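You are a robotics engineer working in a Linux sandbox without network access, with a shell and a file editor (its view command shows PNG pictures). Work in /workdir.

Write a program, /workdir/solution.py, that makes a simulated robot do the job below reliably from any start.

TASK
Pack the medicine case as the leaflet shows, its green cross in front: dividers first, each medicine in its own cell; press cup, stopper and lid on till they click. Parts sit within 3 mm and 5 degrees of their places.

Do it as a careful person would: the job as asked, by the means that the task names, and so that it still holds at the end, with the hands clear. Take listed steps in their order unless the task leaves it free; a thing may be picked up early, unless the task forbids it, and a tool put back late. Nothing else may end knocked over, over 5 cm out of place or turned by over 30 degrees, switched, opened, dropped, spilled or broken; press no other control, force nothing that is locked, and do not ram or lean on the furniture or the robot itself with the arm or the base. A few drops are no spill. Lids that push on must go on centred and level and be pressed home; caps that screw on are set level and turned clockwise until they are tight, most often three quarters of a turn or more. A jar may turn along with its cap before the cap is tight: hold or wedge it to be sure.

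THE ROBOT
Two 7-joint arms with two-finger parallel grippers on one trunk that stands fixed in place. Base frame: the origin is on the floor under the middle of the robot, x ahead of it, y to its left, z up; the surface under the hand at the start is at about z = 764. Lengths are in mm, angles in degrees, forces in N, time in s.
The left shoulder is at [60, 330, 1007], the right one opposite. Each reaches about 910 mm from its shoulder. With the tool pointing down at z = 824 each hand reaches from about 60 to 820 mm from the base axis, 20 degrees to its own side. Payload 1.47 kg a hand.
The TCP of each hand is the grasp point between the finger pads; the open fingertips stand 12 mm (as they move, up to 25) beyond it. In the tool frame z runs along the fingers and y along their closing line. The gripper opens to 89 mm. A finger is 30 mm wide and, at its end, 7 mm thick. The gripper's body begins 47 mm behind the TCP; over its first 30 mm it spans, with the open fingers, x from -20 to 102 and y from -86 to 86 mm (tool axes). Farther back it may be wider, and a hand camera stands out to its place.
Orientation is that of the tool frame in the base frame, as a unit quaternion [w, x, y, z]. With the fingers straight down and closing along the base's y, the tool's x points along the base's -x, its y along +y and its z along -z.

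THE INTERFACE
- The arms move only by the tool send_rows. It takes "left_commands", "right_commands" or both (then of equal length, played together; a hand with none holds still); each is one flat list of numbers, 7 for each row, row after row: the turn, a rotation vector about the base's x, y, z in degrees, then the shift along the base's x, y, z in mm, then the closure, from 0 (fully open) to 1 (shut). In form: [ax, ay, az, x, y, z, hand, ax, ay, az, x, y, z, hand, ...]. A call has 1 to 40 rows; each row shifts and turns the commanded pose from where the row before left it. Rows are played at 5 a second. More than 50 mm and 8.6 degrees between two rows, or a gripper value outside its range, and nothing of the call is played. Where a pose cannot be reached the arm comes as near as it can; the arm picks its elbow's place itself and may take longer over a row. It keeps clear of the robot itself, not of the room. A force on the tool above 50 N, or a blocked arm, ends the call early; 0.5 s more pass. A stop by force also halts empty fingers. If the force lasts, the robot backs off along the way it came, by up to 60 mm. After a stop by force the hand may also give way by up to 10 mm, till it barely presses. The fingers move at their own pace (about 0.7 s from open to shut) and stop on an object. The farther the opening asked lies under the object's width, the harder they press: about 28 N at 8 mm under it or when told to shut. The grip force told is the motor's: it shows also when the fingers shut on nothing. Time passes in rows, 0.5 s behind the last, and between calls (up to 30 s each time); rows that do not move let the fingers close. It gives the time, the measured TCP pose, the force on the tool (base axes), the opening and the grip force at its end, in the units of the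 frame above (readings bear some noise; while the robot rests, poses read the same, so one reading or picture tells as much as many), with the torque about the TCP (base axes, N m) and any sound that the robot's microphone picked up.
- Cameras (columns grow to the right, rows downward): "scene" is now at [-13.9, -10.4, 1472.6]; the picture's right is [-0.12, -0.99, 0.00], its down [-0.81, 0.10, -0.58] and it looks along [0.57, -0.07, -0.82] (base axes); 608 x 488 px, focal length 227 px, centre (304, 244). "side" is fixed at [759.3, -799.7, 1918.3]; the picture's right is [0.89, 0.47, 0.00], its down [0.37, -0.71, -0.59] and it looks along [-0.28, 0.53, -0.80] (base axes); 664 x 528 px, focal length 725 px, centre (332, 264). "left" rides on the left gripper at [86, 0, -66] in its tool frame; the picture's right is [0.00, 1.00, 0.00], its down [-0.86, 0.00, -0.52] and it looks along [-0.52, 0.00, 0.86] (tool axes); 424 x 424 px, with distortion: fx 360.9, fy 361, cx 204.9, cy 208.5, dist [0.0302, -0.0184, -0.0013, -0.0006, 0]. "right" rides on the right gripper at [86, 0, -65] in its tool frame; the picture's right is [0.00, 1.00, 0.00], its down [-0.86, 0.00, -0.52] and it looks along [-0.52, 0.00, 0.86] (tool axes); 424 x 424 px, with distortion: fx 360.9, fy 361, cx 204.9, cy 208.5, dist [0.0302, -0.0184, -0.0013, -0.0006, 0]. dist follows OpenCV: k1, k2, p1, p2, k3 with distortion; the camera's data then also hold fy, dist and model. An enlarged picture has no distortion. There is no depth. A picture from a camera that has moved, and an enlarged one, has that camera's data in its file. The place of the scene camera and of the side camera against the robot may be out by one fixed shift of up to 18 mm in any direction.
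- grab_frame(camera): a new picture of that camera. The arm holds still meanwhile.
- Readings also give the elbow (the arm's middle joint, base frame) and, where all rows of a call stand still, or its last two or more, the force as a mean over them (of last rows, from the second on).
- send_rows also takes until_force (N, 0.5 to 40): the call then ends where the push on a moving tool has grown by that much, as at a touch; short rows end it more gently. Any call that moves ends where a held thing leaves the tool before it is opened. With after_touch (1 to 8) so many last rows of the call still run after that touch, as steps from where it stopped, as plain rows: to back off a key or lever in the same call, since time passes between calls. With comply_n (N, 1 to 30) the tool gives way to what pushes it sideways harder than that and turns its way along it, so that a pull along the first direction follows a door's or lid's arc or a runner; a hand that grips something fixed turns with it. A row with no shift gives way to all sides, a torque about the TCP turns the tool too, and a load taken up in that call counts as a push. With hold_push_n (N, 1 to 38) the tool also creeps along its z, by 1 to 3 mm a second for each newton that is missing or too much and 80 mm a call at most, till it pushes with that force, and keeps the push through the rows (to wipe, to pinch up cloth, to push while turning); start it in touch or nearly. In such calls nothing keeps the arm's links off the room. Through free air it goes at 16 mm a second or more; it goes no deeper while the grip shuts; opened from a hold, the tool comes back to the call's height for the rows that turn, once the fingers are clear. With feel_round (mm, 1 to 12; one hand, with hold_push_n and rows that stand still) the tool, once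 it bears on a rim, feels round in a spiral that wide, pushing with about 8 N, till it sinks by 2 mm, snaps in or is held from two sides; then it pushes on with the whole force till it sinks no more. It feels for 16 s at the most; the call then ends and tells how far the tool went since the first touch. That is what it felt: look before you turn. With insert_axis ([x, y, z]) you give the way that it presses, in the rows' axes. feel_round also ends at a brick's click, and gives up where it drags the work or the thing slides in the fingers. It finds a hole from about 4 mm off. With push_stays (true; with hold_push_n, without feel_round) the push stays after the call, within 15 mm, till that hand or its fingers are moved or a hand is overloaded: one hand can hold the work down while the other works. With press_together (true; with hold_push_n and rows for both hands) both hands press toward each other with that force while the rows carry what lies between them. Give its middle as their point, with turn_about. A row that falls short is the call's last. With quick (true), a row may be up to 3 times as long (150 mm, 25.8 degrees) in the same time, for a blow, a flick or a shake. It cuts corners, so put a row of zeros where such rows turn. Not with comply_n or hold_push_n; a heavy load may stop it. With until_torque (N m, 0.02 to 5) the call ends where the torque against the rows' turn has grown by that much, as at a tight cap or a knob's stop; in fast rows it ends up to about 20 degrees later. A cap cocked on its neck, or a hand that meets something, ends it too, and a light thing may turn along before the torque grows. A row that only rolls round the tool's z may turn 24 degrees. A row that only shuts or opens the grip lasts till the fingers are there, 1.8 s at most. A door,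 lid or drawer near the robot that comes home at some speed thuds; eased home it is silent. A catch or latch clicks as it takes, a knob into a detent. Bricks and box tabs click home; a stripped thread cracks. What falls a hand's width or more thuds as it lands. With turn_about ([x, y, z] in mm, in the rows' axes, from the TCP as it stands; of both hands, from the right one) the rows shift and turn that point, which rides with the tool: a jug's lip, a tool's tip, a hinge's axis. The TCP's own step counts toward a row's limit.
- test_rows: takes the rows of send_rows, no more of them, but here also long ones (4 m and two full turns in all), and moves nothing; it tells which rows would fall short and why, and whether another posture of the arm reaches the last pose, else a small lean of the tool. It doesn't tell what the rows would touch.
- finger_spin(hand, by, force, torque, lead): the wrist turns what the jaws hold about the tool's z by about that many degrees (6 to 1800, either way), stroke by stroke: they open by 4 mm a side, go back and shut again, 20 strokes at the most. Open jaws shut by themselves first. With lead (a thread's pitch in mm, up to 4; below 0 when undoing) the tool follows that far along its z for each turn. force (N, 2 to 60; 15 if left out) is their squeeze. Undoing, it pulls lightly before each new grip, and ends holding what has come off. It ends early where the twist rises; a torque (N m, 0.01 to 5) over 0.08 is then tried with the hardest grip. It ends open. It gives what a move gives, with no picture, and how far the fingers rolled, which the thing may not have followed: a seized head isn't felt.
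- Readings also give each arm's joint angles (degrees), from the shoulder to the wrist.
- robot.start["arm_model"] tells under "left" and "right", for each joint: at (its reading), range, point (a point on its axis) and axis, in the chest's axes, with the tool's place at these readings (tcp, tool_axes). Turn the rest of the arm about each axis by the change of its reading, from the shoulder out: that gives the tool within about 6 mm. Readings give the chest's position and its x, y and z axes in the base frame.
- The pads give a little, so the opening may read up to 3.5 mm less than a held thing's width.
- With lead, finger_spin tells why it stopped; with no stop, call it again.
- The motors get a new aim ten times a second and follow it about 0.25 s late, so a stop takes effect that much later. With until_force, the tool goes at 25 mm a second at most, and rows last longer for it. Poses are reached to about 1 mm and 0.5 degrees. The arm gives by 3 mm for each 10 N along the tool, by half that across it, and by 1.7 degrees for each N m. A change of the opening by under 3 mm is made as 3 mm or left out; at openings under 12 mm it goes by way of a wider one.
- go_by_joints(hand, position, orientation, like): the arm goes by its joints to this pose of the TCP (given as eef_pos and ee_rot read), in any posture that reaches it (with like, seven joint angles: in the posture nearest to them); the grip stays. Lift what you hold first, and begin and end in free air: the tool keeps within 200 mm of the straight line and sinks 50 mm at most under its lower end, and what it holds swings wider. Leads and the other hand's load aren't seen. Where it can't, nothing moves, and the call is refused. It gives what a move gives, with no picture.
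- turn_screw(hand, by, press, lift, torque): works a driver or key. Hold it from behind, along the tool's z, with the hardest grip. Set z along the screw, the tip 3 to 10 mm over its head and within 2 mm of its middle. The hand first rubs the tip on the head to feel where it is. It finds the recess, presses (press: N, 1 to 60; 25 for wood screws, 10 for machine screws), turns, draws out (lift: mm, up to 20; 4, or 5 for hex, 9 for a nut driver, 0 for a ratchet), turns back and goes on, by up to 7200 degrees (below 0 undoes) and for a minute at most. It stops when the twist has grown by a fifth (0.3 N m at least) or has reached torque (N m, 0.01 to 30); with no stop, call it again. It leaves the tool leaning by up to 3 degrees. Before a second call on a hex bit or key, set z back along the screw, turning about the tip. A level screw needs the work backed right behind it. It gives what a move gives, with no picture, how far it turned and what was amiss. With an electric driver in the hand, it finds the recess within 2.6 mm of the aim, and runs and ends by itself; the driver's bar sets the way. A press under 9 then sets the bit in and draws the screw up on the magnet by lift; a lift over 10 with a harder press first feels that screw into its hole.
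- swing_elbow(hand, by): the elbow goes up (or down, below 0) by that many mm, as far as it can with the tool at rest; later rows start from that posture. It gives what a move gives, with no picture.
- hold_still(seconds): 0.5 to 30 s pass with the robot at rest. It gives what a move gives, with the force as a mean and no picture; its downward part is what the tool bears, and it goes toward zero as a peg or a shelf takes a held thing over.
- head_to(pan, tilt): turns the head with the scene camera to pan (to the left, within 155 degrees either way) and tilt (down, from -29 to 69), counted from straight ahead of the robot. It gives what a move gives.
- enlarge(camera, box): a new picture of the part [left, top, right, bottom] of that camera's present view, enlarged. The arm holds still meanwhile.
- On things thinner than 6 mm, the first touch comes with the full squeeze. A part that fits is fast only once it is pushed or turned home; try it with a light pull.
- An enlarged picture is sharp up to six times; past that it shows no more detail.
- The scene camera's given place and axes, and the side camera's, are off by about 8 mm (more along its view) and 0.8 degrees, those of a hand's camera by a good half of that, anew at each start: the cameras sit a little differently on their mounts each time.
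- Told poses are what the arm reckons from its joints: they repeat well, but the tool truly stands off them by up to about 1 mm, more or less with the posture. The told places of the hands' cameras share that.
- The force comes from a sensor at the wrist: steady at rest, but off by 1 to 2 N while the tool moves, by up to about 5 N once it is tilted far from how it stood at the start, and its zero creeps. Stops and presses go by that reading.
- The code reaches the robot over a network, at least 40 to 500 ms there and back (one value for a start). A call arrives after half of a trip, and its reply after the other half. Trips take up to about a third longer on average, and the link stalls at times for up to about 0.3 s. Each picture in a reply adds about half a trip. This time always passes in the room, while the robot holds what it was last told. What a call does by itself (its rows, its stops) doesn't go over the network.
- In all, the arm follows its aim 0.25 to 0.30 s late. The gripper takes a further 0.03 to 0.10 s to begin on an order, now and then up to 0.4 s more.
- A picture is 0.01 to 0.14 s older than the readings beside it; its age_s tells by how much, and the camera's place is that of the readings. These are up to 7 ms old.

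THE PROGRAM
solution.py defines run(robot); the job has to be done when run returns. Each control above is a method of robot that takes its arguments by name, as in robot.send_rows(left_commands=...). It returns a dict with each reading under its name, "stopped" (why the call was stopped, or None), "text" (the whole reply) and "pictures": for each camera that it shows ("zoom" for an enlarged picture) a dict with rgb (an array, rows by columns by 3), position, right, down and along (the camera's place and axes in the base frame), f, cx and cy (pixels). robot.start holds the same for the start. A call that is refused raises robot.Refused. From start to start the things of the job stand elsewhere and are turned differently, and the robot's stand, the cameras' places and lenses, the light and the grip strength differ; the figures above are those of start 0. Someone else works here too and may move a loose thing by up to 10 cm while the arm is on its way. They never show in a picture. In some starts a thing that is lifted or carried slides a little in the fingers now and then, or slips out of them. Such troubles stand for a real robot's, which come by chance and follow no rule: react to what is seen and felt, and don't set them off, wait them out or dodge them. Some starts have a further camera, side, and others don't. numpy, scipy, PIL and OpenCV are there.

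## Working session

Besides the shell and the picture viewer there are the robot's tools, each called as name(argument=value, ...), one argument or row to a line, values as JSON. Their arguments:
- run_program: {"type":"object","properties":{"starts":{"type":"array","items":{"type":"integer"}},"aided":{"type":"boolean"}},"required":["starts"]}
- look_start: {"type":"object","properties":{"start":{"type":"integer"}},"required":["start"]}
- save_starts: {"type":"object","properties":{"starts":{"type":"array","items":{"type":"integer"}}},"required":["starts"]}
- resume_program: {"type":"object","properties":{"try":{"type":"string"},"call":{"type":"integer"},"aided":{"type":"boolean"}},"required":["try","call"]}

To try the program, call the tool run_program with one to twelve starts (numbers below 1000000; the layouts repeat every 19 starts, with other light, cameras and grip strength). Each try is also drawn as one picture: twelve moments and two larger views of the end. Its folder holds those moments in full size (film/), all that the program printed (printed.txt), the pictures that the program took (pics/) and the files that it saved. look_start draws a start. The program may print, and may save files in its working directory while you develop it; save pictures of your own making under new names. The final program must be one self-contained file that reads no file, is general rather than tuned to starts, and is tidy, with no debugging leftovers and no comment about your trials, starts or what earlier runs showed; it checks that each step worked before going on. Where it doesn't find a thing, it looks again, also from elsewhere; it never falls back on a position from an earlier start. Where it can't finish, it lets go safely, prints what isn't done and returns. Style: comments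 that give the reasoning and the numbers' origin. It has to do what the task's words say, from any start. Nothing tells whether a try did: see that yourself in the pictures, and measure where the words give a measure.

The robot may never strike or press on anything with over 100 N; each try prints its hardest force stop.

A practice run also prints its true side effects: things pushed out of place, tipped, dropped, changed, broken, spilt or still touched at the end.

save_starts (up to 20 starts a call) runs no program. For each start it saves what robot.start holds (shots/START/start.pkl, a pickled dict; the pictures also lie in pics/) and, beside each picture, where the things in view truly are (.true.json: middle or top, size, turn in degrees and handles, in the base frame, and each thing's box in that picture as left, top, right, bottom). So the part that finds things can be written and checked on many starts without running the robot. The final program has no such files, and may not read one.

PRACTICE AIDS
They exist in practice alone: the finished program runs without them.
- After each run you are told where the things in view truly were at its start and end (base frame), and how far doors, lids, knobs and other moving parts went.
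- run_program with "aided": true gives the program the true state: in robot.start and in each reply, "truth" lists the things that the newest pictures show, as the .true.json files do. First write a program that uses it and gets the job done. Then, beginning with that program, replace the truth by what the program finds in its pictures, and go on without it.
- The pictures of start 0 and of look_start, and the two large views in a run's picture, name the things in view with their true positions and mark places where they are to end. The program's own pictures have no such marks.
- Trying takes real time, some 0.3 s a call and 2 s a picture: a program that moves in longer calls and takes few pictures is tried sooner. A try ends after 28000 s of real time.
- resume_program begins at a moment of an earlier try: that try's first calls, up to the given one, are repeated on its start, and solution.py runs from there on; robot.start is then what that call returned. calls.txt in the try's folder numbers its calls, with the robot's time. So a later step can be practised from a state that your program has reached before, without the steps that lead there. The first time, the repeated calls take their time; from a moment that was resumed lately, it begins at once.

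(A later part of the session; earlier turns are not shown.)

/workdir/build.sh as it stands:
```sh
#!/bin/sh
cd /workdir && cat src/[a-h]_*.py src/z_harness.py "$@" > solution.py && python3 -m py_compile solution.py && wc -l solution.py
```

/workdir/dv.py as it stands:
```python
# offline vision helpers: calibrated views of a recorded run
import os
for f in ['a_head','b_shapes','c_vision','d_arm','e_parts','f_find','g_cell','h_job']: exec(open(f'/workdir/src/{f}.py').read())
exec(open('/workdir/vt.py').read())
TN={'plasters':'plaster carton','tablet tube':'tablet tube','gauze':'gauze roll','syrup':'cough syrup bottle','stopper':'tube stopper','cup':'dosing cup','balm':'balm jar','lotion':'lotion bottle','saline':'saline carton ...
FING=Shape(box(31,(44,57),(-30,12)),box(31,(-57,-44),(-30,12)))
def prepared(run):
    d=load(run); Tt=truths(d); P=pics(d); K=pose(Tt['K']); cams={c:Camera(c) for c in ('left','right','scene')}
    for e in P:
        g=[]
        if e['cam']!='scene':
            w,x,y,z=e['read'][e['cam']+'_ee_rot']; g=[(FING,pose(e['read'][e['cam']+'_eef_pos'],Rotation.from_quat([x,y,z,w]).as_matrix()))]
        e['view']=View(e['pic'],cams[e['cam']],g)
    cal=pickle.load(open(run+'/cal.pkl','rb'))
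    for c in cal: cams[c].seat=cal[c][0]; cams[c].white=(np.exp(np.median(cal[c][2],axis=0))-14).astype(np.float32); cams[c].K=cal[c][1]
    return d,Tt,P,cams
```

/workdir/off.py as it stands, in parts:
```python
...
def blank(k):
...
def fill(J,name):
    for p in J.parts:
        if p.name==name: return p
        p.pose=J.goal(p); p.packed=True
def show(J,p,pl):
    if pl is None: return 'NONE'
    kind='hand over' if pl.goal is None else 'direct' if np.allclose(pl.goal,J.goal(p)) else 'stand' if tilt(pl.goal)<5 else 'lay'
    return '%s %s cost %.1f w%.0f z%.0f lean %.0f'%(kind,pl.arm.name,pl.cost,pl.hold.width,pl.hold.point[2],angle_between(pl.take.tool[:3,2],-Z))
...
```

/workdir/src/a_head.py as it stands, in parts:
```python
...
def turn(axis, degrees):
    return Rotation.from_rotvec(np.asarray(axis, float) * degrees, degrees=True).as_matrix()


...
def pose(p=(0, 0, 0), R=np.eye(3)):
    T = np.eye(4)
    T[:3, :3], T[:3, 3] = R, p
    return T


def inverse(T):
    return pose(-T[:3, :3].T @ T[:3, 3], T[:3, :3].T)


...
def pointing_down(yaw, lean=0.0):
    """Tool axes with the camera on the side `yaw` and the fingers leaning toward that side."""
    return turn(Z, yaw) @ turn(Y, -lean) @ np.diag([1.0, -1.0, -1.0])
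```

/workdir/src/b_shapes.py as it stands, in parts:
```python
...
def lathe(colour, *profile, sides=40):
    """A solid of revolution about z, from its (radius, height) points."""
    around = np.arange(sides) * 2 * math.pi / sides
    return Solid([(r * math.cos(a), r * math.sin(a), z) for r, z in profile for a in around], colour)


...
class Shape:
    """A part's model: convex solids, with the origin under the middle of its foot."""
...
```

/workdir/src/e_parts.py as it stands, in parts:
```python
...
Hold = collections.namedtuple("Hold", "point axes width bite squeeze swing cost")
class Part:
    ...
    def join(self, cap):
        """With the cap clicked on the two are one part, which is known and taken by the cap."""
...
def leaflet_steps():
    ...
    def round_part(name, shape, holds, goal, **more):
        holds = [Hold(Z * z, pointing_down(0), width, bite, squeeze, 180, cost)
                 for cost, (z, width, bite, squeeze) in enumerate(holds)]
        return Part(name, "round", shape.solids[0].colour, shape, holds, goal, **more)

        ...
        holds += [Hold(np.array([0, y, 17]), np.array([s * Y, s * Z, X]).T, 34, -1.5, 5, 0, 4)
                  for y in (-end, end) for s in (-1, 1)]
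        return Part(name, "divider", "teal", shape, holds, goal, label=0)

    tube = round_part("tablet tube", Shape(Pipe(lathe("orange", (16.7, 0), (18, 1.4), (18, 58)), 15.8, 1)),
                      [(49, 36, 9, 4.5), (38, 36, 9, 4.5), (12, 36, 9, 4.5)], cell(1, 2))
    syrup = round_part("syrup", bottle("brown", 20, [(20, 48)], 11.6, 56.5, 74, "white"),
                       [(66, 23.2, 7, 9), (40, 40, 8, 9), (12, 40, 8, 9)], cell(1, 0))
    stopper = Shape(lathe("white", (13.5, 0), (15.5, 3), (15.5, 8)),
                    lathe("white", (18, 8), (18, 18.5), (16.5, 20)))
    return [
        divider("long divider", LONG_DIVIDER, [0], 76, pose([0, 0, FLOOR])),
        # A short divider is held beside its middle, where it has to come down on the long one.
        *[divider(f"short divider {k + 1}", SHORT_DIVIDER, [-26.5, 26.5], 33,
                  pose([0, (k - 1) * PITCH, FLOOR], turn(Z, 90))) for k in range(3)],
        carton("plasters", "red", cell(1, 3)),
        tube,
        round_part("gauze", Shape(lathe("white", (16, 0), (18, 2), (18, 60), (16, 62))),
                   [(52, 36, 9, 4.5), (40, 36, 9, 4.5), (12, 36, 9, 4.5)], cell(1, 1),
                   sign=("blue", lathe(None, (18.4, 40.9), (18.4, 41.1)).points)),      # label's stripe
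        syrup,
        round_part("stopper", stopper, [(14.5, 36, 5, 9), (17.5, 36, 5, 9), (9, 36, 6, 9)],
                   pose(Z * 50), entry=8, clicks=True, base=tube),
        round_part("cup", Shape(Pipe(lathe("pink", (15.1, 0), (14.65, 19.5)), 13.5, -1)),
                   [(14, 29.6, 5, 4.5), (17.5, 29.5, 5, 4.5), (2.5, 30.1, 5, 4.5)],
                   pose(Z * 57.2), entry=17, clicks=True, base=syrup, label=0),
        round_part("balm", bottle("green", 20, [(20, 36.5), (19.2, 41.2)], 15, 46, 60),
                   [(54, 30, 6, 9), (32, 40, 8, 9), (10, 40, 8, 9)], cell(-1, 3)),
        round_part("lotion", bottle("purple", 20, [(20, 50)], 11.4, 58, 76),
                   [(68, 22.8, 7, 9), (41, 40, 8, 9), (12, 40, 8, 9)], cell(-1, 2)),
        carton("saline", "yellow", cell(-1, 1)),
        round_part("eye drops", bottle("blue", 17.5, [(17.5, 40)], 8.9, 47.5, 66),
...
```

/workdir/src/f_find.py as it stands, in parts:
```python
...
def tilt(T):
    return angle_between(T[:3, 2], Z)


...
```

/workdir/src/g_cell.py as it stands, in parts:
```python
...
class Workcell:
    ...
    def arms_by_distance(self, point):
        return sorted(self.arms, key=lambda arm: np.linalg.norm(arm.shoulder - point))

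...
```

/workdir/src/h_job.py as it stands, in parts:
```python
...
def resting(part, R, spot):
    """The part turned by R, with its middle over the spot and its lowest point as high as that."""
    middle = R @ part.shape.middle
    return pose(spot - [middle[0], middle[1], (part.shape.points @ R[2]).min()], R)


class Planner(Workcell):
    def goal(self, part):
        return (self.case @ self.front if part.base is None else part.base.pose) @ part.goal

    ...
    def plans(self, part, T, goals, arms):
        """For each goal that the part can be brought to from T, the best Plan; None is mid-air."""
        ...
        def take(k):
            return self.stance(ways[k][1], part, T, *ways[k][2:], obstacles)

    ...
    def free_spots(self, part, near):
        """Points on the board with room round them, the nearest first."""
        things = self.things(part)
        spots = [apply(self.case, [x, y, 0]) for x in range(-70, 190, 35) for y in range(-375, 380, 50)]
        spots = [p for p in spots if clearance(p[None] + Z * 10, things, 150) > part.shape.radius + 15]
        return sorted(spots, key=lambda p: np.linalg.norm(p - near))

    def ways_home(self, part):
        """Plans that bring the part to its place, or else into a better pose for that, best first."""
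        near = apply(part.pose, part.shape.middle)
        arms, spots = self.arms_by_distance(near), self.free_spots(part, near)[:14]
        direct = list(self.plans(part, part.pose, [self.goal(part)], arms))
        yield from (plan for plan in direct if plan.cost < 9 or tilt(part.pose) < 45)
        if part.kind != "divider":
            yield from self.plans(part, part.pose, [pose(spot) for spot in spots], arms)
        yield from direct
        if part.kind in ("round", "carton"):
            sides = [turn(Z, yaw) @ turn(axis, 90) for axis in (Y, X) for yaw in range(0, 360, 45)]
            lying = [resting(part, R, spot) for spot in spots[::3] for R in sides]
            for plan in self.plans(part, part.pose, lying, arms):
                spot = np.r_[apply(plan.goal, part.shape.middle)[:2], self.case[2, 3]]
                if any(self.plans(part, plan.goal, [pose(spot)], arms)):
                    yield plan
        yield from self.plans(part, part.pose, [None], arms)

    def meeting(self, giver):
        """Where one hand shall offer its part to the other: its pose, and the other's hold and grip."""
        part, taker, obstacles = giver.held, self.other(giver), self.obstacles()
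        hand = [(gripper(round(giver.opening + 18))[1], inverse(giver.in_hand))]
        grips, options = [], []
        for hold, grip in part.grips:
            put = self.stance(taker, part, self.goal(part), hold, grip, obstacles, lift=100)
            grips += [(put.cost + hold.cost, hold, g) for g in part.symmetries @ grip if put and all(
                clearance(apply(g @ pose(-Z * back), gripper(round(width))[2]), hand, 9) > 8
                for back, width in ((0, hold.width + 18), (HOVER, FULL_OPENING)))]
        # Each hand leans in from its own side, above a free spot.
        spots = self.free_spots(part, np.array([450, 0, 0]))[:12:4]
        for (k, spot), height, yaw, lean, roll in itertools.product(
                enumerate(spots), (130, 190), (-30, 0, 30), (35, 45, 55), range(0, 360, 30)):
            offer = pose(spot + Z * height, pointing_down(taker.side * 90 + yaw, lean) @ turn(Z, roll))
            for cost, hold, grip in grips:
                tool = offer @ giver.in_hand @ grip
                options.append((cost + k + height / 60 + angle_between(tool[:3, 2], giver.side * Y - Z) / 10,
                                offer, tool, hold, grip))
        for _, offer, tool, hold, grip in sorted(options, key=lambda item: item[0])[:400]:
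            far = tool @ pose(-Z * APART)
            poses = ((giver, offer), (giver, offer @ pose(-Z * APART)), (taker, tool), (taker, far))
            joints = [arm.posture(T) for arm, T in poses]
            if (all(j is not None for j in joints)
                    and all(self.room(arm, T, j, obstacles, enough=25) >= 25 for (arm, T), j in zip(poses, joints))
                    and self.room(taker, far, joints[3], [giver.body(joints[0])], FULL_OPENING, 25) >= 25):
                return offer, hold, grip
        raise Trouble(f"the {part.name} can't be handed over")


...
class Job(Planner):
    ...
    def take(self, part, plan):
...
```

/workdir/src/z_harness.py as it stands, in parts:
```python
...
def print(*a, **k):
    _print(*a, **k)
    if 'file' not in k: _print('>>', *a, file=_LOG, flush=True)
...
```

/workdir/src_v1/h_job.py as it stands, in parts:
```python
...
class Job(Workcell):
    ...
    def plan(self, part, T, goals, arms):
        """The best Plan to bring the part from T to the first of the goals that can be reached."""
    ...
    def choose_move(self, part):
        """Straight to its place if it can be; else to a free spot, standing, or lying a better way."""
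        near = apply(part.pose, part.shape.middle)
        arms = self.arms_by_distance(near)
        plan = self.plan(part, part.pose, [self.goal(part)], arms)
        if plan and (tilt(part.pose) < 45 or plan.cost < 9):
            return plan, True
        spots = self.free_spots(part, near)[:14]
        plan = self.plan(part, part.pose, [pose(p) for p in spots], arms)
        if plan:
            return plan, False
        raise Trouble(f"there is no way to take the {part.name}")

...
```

```bash
cd /workdir && cat > t21.py <<'E'
exec(open('off.py').read())
rng=np.random.default_rng(1)
for k in (0,3,7,12):
  for name,R in [('long divider',turn(Y,90)),('short divider 2',turn(Y,90)),('short divider 3',turn(Y,-90)),('plasters',turn(Y,90)),('plasters',turn(X,180)),('gauze',turn(X,180)),('stopper',turn(X,180)),('stopper',turn(X,90)),('cup',turn(X,180)),('cup',turn(X,90)),('saline',turn(X,90)),('balm',turn(X,90))]:
    J=blank(k); p=fill(J,name); near=p.last_seen+rng.normal(0,30,3)
    p.pose=resting(p,turn(Z,rng.uniform(0,360))@R,J.free_spots(p,near)[0]); out=[]
    for step in range(4):
        t0=time.time(); pl=next(J.ways_home(p),None); out.append(show(J,p,pl)+' %.0fs'%(time.time()-t0))
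        if pl is None: break
        if pl.goal is None:
            a=pl.arm; a.held,a.hold,a.in_hand=p,pl.hold,inverse(pl.take.tool)@pl.take.at; J.link.readings[a.name+'_gripper_width']=pl.hold.width; t0=time.time()
            try: offer,hold,grip=J.meeting(a); t=offer@a.in_hand@grip; out.append('meet %s z%s | %s %.0fs'%(offer[:3,3].round(),offer[:3,2],t[:3,2],time.time()-t0))
            except Trouble as e: out.append(str(e))
            break
        if np.allclose(pl.goal,J.goal(p)): break
        p.pose=pl.goal
    print(k,name,round(tilt(pose(R=R))),':',' > '.join(out),flush=True)
E
timeout 570 python3 t21.py
```

```text
0 long divider 90 : hand over left cost 4.6 w34 z17 lean 0 0s > meet [535. 385. 902.] z[ 0.35 -0.61 -0.71] | [-0.04  0.75 -0.66] 0s
0 short divider 2 90 : hand over left cost 5.5 w34 z17 lean 0 0s > meet [360. 185. 902.] z[ 0.   -0.71 -0.71] | [-0.    0.71 -0.71] 1s
0 short divider 3 90 : hand over left cost 5.5 w34 z17 lean 0 0s > meet [465. 185. 902.] z[ 0.   -0.71 -0.71] | [-0.    0.71 -0.71] 1s
0 plasters 90 : stand right cost 9.1 w31 z55 lean 40 2s > direct right cost 0.0 w31 z55 lean 0 0s
0 plasters 180 : lay right cost 10.4 w31 z14 lean 60 1s > stand right cost 7.8 w31 z55 lean 40 0s > direct right cost 0.0 w31 z55 lean 0 0s
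0 gauze 180 : lay right cost 11.0 w36 z12 lean 60 8s > stand right cost 8.4 w36 z52 lean 30 4s > direct right cost 0.0 w36 z52 lean 0 0s
0 stopper 180 : hand over right cost 2.5 w36 z9 lean 0 8s > the stopper can't be handed over
0 stopper 90 : stand right cost 9.4 w36 z18 lean 30 8s > direct right cost 1.4 w36 z14 lean 0 1s
0 cup 180 : lay right cost 12.3 w30 z2 lean 50 6s > stand right cost 11.1 w30 z18 lean 30 1s > direct right cost 1.3 w30 z14 lean 0 1s
0 cup 90 : stand right cost 11.6 w30 z18 lean 30 5s > direct right cost 1.3 w30 z14 lean 0 1s
0 saline 90 : stand right cost 9.9 w42 z55 lean 20 0s > direct right cost 3.0 w31 z55 lean 0 1s
0 balm 90 : stand right cost 8.5 w40 z32 lean 30 2s > direct right cost 0.0 w30 z54 lean 0 0s
3 long divider 90 : hand over left cost 5.5 w34 z17 lean 0 0s > the long divider can't be handed over
3 short divider 2 90 : hand over left cost 5.5 w34 z17 lean 0 0s > meet [510. 285. 902.] z[ 0.   -0.71 -0.71] | [-0.    0.71 -0.71] 0s
3 short divider 3 90 : hand over left cost 5.5 w34 z17 lean 0 0s > meet [510. 285. 902.] z[-0.35 -0.61 -0.71] | [ 0.04  0.75 -0.66] 0s
3 plasters 90 : stand left cost 8.2 w31 z55 lean 40 1s > direct left cost 0.0 w31 z55 lean 0 0s
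3 plasters 180 : lay left cost 8.8 w31 z14 lean 50 1s > stand left cost 6.4 w31 z55 lean 30 0s > direct left cost 0.0 w31 z55 lean 0 0s
3 gauze 180 : lay right cost 9.9 w36 z40 lean 60 5s > stand right cost 11.5 w36 z40 lean 20 2s > direct right cost 1.0 w36 z52 lean 10 0s
3 stopper 180 : hand over right cost 2.6 w36 z9 lean 0 8s > meet [510. -65. 902.] z[ 0.    0.82 -0.57] | [ 0.   -1.   -0.09] 8s
3 stopper 90 : lay right cost 0.1 w36 z14 lean 0 25s > stand right cost 10.0 w36 z18 lean 30 9s > direct right cost 2.0 w36 z14 lean 10 1s
3 cup 180 : hand over right cost 2.3 w30 z2 lean 10 24s > meet [510. -65. 902.] z[ 0.    0.82 -0.57] | [-0.11 -0.96 -0.26] 9s
3 cup 90 : lay right cost 6.4 w30 z14 lean 10 4s > stand right cost 10.9 w30 z18 lean 30 4s > direct right cost 4.2 w30 z14 lean 20 1s
3 saline 90 : stand right cost 9.4 w42 z55 lean 20 0s > direct right cost 3.5 w31 z55 lean 0 1s
3 balm 90 : stand right cost 11.6 w40 z32 lean 20 2s > direct right cost 0.0 w30 z54 lean 0 0s
7 long divider 90 : hand over left cost 5.5 w34 z17 lean 0 0s > meet [585. 435. 902.] z[ 0.   -0.57 -0.82] | [-0.    0.82 -0.57] 0s
7 short divider 2 90 : hand over left cost 5.5 w34 z17 lean 0 0s > meet [ 620. -165.  902.] z[ 0.   -0.82 -0.57] | [-0.    0.57 -0.82] 1s
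7 short divider 3 90 : hand over left cost 5.6 w34 z17 lean 0 0s > meet [445. 235. 902.] z[ 0.   -0.71 -0.71] | [-0.    0.71 -0.71] 1s
7 plasters 90 : stand left cost 9.5 w31 z55 lean 30 1s > direct right cost 0.0 w31 z55 lean 0 0s
7 plasters 180 : lay left cost 13.3 w31 z14 lean 50 2s > stand left cost 10.3 w31 z55 lean 30 1s > direct right cost 0.0 w31 z55 lean 0 0s
7 gauze 180 : lay left cost 14.3 w36 z40 lean 70 9s > stand left cost 11.9 w36 z52 lean 20 3s > direct right cost 0.0 w36 z52 lean 0 0s
7 stopper 180 : hand over right cost 2.5 w36 z9 lean 0 8s > the stopper can't be handed over
7 stopper 90 : lay right cost 0.4 w36 z14 lean 0 7s > stand right cost 10.0 w36 z18 lean 30 9s > direct right cost 1.4 w36 z14 lean 0 1s
7 cup 180 : lay right cost 12.8 w30 z2 lean 50 8s > stand right cost 11.4 w30 z18 lean 30 5s > direct right cost 1.4 w30 z14 lean 0 1s
7 cup 90 : stand right cost 11.4 w30 z18 lean 30 6s > direct right cost 1.4 w30 z14 lean 0 1s
7 saline 90 : stand right cost 9.6 w42 z55 lean 20 1s > direct right cost 3.0 w31 z55 lean 0 1s
7 balm 90 : lay right cost 1.1 w40 z32 lean 0 15s > stand left cost 11.3 w40 z32 lean 40 5s > direct right cost 0.0 w30 z54 lean 0 0s
12 long divider 90 : hand over left cost 4.1 w34 z17 lean 0 0s > meet [685. 285. 902.] z[ 0.   -0.57 -0.82] | [ 0.5   0.71 -0.5 ] 1s
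12 short divider 2 90 : hand over left cost 5.5 w34 z17 lean 0 0s > meet [510.  85. 902.] z[ 0.35 -0.61 -0.71] | [-0.04  0.75 -0.66] 1s
12 short divider 3 90 : hand over left cost 5.5 w34 z17 lean 0 0s > meet [510.  85. 902.] z[ 0.   -0.71 -0.71] | [-0.    0.71 -0.71] 1s
12 plasters 90 : direct left cost 8.9 w31 z55 lean 30 1s
12 plasters 180 : hand over right cost 1.3 w31 z44 lean 10 5s > meet [510.  85. 902.] z[ 0.    0.82 -0.57] | [-0.12 -0.99  0.07] 1s
12 gauze 180 : lay right cost 9.9 w36 z40 lean 60 7s > stand right cost 9.0 w36 z52 lean 30 4s > direct right cost 0.0 w36 z52 lean 0 0s
12 stopper 180 : hand over right cost 2.5 w36 z9 lean 0 8s > meet [510.  85. 902.] z[ 0.    0.82 -0.57] | [ 0.   -1.   -0.09] 5s
12 stopper 90 : lay right cost 2.5 w36 z18 lean 10 41s > stand right cost 10.6 w36 z18 lean 40 4s > direct right cost 1.8 w36 z14 lean 0 1s
12 cup 180 : hand over right cost 2.3 w30 z2 lean 10 16s > meet [510.  85. 902.] z[ 0.    0.82 -0.57] | [-0.12 -0.99  0.07] 6s
12 cup 90 : stand right cost 12.4 w30 z18 lean 40 3s > direct right cost 1.8 w30 z14 lean 0 1s
12 saline 90 : stand right cost 12.4 w42 z55 lean 20 1s > direct right cost 3.0 w31 z55 lean 0 1s
12 balm 90 : stand right cost 7.4 w40 z32 lean 30 3s > direct right cost 0.0 w30 z54 lean 0 0s
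```

```bash
cd /workdir && python3 - <<'E'
p='src/e_parts.py'; s=open(p).read()
s=s.replace('''    stopper = Shape(lathe("white", (13.5, 0), (15.5, 3), (15.5, 8)),
                    lathe("white", (18, 8), (18, 18.5), (16.5, 20)))
''','''    stopper = round_part("stopper", Shape(lathe("white", (13.5, 0), (15.5, 3), (15.5, 8)),
                                          lathe("white", (18, 8), (18, 18.5), (16.5, 20))),
                         [(14.5, 36, 5, 9), (17.5, 36, 5, 9), (9, 36, 6, 9)],
                         pose(Z * 50), entry=8, clicks=True, base=tube)
    # To turn it over from upside down, the pads' corners have to reach its rim from the plug's end.
    stopper.holds.append(Hold(Z * 1, pointing_down(0, -125), 36, 7.5, 9, 10, 3))
''')
s=s.replace('''        round_part("stopper", stopper, [(14.5, 36, 5, 9), (17.5, 36, 5, 9), (9, 36, 6, 9)],
                   pose(Z * 50), entry=8, clicks=True, base=tube),
''','''        stopper,
''')
open(p,'w').write(s)
p='src/h_job.py'; s=open(p).read()
s=s.replace('''        arms, spots = self.arms_by_distance(near), self.free_spots(part, near)[:14]
''','''        arms = self.arms_by_distance(near)
        handy = np.array([480, arms[0].side * 230, near[2]])    # where that arm can lean every way
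        spots = self.free_spots(part, (near + handy) / 2)[:28:2]
''')
s=s.replace('''                if any(self.plans(part, plan.goal, [pose(spot)], arms)):
                    yield plan
''','''                if any(self.plans(part, plan.goal, [pose(spot)], arms)):
                    yield plan
            handier = [resting(part, part.pose[:3, :3], spot) for spot in self.free_spots(part, handy)[:8]
                       if np.linalg.norm(spot - handy) < np.linalg.norm(near - handy) - 60]
            yield from self.plans(part, part.pose, handier, arms)
''')
s=s.replace('''        spots = self.free_spots(part, np.array([450, 0, 0]))[:12:4]
''','''        middle = np.array([450, 0, self.case[2, 3]])
        spots = self.free_spots(part, middle)[:12:4] + [middle]
''')
s=s.replace("enumerate(spots), (130, 190), (-30","enumerate(spots), (130, 200), (-30").replace("key=lambda item: item[0])[:400]:","key=lambda item: item[0])[:1500]:")
open(p,'w').write(s)
E
sed -i "s/for name,R in .*/for name,R in [('long divider',turn(Y,90)),('plasters',turn(X,180)),('stopper',turn(X,180)),('stopper',turn(X,90)),('cup',turn(X,180)),('balm',turn(X,90))]:/; s/for k in (0,3,7,12)/for k in (3,7,12)/" t21.py; timeout 570 python3 t21.py; ./build.sh
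```

```text
3 long divider 90 : hand over left cost 4.8 w34 z17 lean 0 0s > meet [450.   0. 902.] z[ 0.   -0.71 -0.71] | [-0.    0.71 -0.71] 0s
3 plasters 180 : lay left cost 8.4 w31 z14 lean 60 1s > stand left cost 6.4 w31 z55 lean 30 0s > direct left cost 0.0 w31 z55 lean 0 0s
3 stopper 180 : lay right cost 13.1 w36 z1 lean 65 20s > stand right cost 9.8 w36 z18 lean 30 6s > direct right cost 2.0 w36 z14 lean 10 1s
3 stopper 90 : lay right cost 0.1 w36 z14 lean 0 42s > stand right cost 9.4 w36 z18 lean 30 7s > direct right cost 2.0 w36 z14 lean 10 1s
3 cup 180 : lay right cost 2.6 w30 z2 lean 10 34s > lay right cost 12.7 w30 z2 lean 50 28s > stand right cost 10.8 w30 z18 lean 30 2s > direct right cost 4.3 w30 z14 lean 20 2s
3 balm 90 : lay right cost 1.2 w40 z32 lean 0 9s > stand right cost 9.3 w40 z32 lean 30 4s > direct right cost 0.0 w30 z54 lean 0 0s
7 long divider 90 : hand over left cost 5.5 w34 z17 lean 0 0s > meet [450.   0. 902.] z[ 0.41 -0.71 -0.57] | [ 0.03  0.64 -0.77] 0s
7 plasters 180 : lay left cost 13.9 w31 z44 lean 40 2s > stand left cost 10.3 w31 z55 lean 30 1s > direct right cost 0.0 w31 z55 lean 0 0s
7 stopper 180 : lay right cost 14.4 w36 z1 lean 65 26s > stand right cost 10.6 w36 z18 lean 40 10s > direct right cost 1.4 w36 z14 lean 0 1s
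7 stopper 90 : stand right cost 10.1 w36 z18 lean 50 13s > direct right cost 1.4 w36 z14 lean 0 1s
7 cup 180 : lay right cost 12.8 w30 z2 lean 50 19s > stand right cost 11.5 w30 z18 lean 30 5s > direct right cost 1.4 w30 z14 lean 0 1s
7 balm 90 : stand right cost 8.5 w40 z32 lean 30 2s > direct right cost 0.0 w30 z54 lean 0 0s
12 long divider 90 : hand over left cost 5.5 w34 z17 lean 0 0s > meet [685. 285. 902.] z[ 0.35 -0.61 -0.71] | [-0.04  0.75 -0.66] 0s
12 plasters 180 : lay right cost 9.2 w31 z14 lean 50 3s > direct left cost 8.9 w31 z55 lean 30 0s
12 stopper 180 : lay right cost 3.0 w36 z9 lean 0 7s > lay right cost 13.0 w36 z1 lean 65 16s > stand right cost 10.6 w36 z18 lean 30 8s > direct right cost 1.4 w36 z14 lean 0 1s
12 stopper 90 : lay right cost 2.8 w36 z14 lean 0 19s > stand right cost 10.6 w36 z18 lean 30 7s > direct right cost 1.4 w36 z14 lean 0 1s
12 cup 180 : lay right cost 12.7 w30 z2 lean 50 10s > stand right cost 11.7 w30 z18 lean 30 6s > direct right cost 1.3 w30 z14 lean 0 1s
12 balm 90 : stand right cost 7.5 w40 z32 lean 30 3s > direct right cost 0.0 w30 z54 lean 0 0s
2011 solution.py
```

```bash
cd /workdir && ./build.sh && wc -l src/*.py solution.py && cat src/a_head.py src/b_shapes.py
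```

```text
2011 solution.py
    82 src/a_head.py
   166 src/b_shapes.py
   259 src/c_vision.py
   203 src/d_arm.py
   152 src/e_parts.py
   182 src/f_find.py
   401 src/g_cell.py
   520 src/h_job.py
    46 src/z_harness.py
  2011 solution.py
  4022 total
"""Packs the medicine case: dividers, back row, stopper and cup, front row, lid.

Every part has a small solid model. A part is found by its colour, and measured by fitting the
model's edges to pictures from the hand cameras, which are first calibrated on the case itself.
Each part is measured where it stands, again in the fingers just above its place, and once more
after it is let go; whatever is not as it should be is picked up and placed anew.

Lengths are in mm, angles in degrees, forces in N. A pose is a 4 x 4 matrix.
"""
import collections
import contextlib
import functools
import itertools
import math

import cv2
import numpy as np
from scipy.optimize import least_squares
from scipy.spatial import ConvexHull
from scipy.spatial.transform import Rotation

X, Y, Z = np.eye(3)


class Trouble(Exception):
    """A step did not go as it should; the caller looks at the scene again and decides."""


# ------------------------------------------------------------------------------------ poses

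def unit(v):
    return v / np.maximum(np.linalg.norm(v, axis=-1, keepdims=True), 1e-9)


def turn(axis, degrees):
    return Rotation.from_rotvec(np.asarray(axis, float) * degrees, degrees=True).as_matrix()


def turn_vector(R):
    return Rotation.from_matrix(R).as_rotvec(degrees=True)


def angle_between(a, b):
    return math.degrees(math.acos(np.clip(unit(a) @ unit(b), -1, 1)))


def pose(p=(0, 0, 0), R=np.eye(3)):
    T = np.eye(4)
    T[:3, :3], T[:3, 3] = R, p
    return T


def inverse(T):
    return pose(-T[:3, :3].T @ T[:3, 3], T[:3, :3].T)


def apply(T, points):
    return np.asarray(points, float) @ T[:3, :3].T + T[:3, 3]


def shifted(T, by):
    return pose(T[:3, 3] + by, T[:3, :3])


def nudged(T, step):
    """T shifted by step[:3] and turned about its own origin by step[3:], in the base's axes."""
    return pose(T[:3, 3] + step[:3], turn(step[3:], 1) @ T[:3, :3])


def difference(T, start):
    """The step for which nudged(start, step) is T."""
    return np.r_[T[:3, 3] - start[:3, 3], turn_vector(T[:3, :3] @ start[:3, :3].T)]


def heading(v):
    return math.degrees(math.atan2(v[1], v[0]))


def pointing_down(yaw, lean=0.0):
    """Tool axes with the camera on the side `yaw` and the fingers leaning toward that side."""
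    return turn(Z, yaw) @ turn(Y, -lean) @ np.diag([1.0, -1.0, -1.0])


# ----------------------------------------------------------------------------- solid models

class Solid:
    """The convex hull of some points, kept as planes (normal, offset) and as edge samples."""

    def __init__(self, points, colour=None):
        self.points, self.colour = np.array(points, float), colour
        self.hull = ConvexHull(self.points)
        self.planes = np.unique(self.hull.equations.round(5), axis=0)
        self.low, self.high = self.points.min(0), self.points.max(0)
        self.middle = (self.low + self.high) / 2
        self.radius = np.linalg.norm(self.points - self.middle, axis=1).max()

    def distance(self, points):
        """Distance from the surface, below 0 inside; on the safe side near corners."""
        return (points @ self.planes[:, :3].T + self.planes[:, 3]).max(-1)

    def hides(self, eye, points, shrink):
        """Whether the solid, made smaller by `shrink`, lies between the eye and each point."""
        at_eye = self.planes[:, :3] @ eye + self.planes[:, 3] + shrink
        slope = (points - eye) @ self.planes[:, :3].T
        crossing = -at_eye / np.where(np.abs(slope) < 1e-9, 1e-9, slope)
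        enters = np.where(slope < 0, crossing, 0).max(1)
        leaves = np.where(slope >= 0, crossing, 1).min(1)
        return np.maximum(enters, 0) < np.minimum(leaves, 1)

    def edge_samples(self, spacing):
        """Rows of (point, direction, normal of one face, normal of the other)."""
        normals, rows = self.hull.equations[:, :3], []
        for face, (corners, others) in enumerate(zip(self.hull.simplices, self.hull.neighbors)):
            for k, other in enumerate(others):
                if other > face and normals[face] @ normals[other] < 0.9999:
                    a, b = self.points[np.delete(corners, k)]
                    count = max(1, round(np.linalg.norm(b - a) / spacing))
                    rows += [np.r_[a + (b - a) * (i + 0.5) / count, unit(b - a),
                                   normals[face], normals[other]] for i in range(count)]
        return np.array(rows).reshape(-1, 4, 3)

    def surface(self, spacing):
        """Points all over the surface, about `spacing` apart, the corners among them."""
        points = []
        for a, b, c in self.points[self.hull.simplices]:
            n = math.ceil(np.linalg.norm([a - b, b - c, c - a], axis=1).max() / spacing)
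            points += [(i * a + j * b + (n - i - j) * c) / n
                       for i in range(n + 1) for j in range(n + 1 - i)]
        points = np.vstack([self.points, points])
        return points[np.unique(np.rint(points / spacing * 1.2), axis=0, return_index=True)[1]]


class Pipe(Solid):
    """A solid of revolution that is open at its top (`up` = 1) or foot (-1): one more edge."""

    def __init__(self, solid, bore, up):
        super().__init__(solid.points, solid.colour)
        self.bore, self.up = bore, up * Z

    def edge_samples(self, spacing):
        around = np.linspace(0, 2 * math.pi, round(2 * math.pi * self.bore / spacing), endpoint=False)
        mouth = self.up * (self.points @ self.up).max()
        rim = [[mouth + self.bore * r, np.cross(Z, r), self.up, unit(self.up - 0.6 * r)]
               for r in np.c_[np.cos(around), np.sin(around), 0 * around]]
        return np.vstack([super().edge_samples(spacing), rim])


def box(x, y, z, colour=None):
    """A box; each extent is a (from, to) pair, or a size about zero."""
    spans = [s if isinstance(s, tuple) else (-s / 2, s / 2) for s in (x, y, z)]
    return Solid(list(itertools.product(*spans)), colour)


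def bevelled(x, y, z, bevel, colour):
    """A box as above, with its edges bevelled."""
    plain = box(x, y, z)
    inward = bevel * np.sign(plain.middle - plain.points)
    return Solid(np.vstack([plain.points + inward * (1 - axis) for axis in (X, Y, Z)]), colour)


def frame(length_x, length_y, wall, z, colour):
    """The four walls of a rectangle with these outer lengths."""
    x, y = length_x / 2, length_y / 2
    return [box((-x, wall - x), length_y, z, colour), box((x - wall, x), length_y, z, colour),
            box(length_x - 2 * wall, (-y, wall - y), z, colour),
            box(length_x - 2 * wall, (y - wall, y), z, colour)]


def lathe(colour, *profile, sides=40):
    """A solid of revolution about z, from its (radius, height) points."""
    around = np.arange(sides) * 2 * math.pi / sides
    return Solid([(r * math.cos(a), r * math.sin(a), z) for r, z in profile for a in around], colour)


def plate(*outline):
    """A piece of a divider, 3 mm thick in the y-z plane, from its (y, z) corners."""
    return Solid([(x, y, z) for y, z in outline for x in (-1.5, 1.5)], "teal")


class Shape:
    """A part's model: convex solids, with the origin under the middle of its foot."""

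    def __init__(self, *solids, spacing=2.5):
        self.solids, self.spacing = solids, spacing
        self.points = np.vstack([s.points for s in solids])
        self.middle = (self.points.min(0) + self.points.max(0)) / 2
        self.radius = np.linalg.norm(self.points - self.middle, axis=1).max()

    def surface(self):
        return np.vstack([s.surface(8) for s in self.solids])

    def samples(self):
        """The solids' edge samples, and the colour that goes with each."""
        samples = [s.edge_samples(self.spacing) for s in self.solids]
        colours = np.concatenate([[s.colour] * len(e) for s, e in zip(self.solids, samples)])
        samples = np.vstack(samples)
        # Where two solids meet flush there is no edge to see: of the four quarters round a
        # square edge, an even number is then filled.
        p, _, a, b = samples.transpose(1, 0, 2)
        filled = sum(self.distance(p + 0.2 * (i * a + j * b)) < 0 for i in (-1, 1) for j in (-1, 1))
        real = (np.abs((a * b).sum(1)) > 0.1) | (filled % 2 == 1)
        return samples[real], colours[real]

    def distance(self, points):
        return np.min([s.distance(points) for s in self.solids], axis=0)

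    def edges(self, eye):
        """Creases and outlines that face the eye: point, direction, way out, outline's colour."""
        samples, colours = self.samples
        p, along, a, b = samples.transpose(1, 0, 2)
        sight = unit(eye - p)
        faces_a, faces_b = (a * sight).sum(1) > 0, (b * sight).sum(1) > 0
        outline = faces_a != faces_b
        keep = outline | (faces_a & faces_b & ((a * b).sum(1) < 0.9))
        return p[keep], along[keep], unit(a + b)[keep], np.where(outline, colours, None)[keep]


# A thing is a pair (shape, pose).

def hidden(eye, points, things, shrink):
    """Which of the points lie behind one of the things, each made smaller by `shrink`."""
    behind = np.zeros(len(points), bool)
    for shape, T in things:
        start, local = apply(inverse(T), eye), apply(inverse(T), points)
        sight = unit(local - start)
        for solid in shape.solids:
            to_middle = solid.middle - start
            near = to_middle @ to_middle - (sight @ to_middle) ** 2 < (solid.radius + 3) ** 2
            near &= ~behind
            if near.any():
                behind[near] = solid.hides(start, local[near], shrink)
    return behind


def clearance(points, things, enough):
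    """The least distance of the points from the things, or `enough` if it is more."""
    low, high = points.min(0), points.max(0)
    for shape, T in things:
        middle = apply(T, shape.middle)
        if np.linalg.norm(middle - np.clip(middle, low, high)) < shape.radius + enough:
            local = apply(inverse(T), points)
            for solid in shape.solids:
                near = local[((local > solid.low - enough) & (local < solid.high + enough)).all(1)]
                if len(near):
                    enough = min(enough, solid.distance(near).min())
    return enough
```

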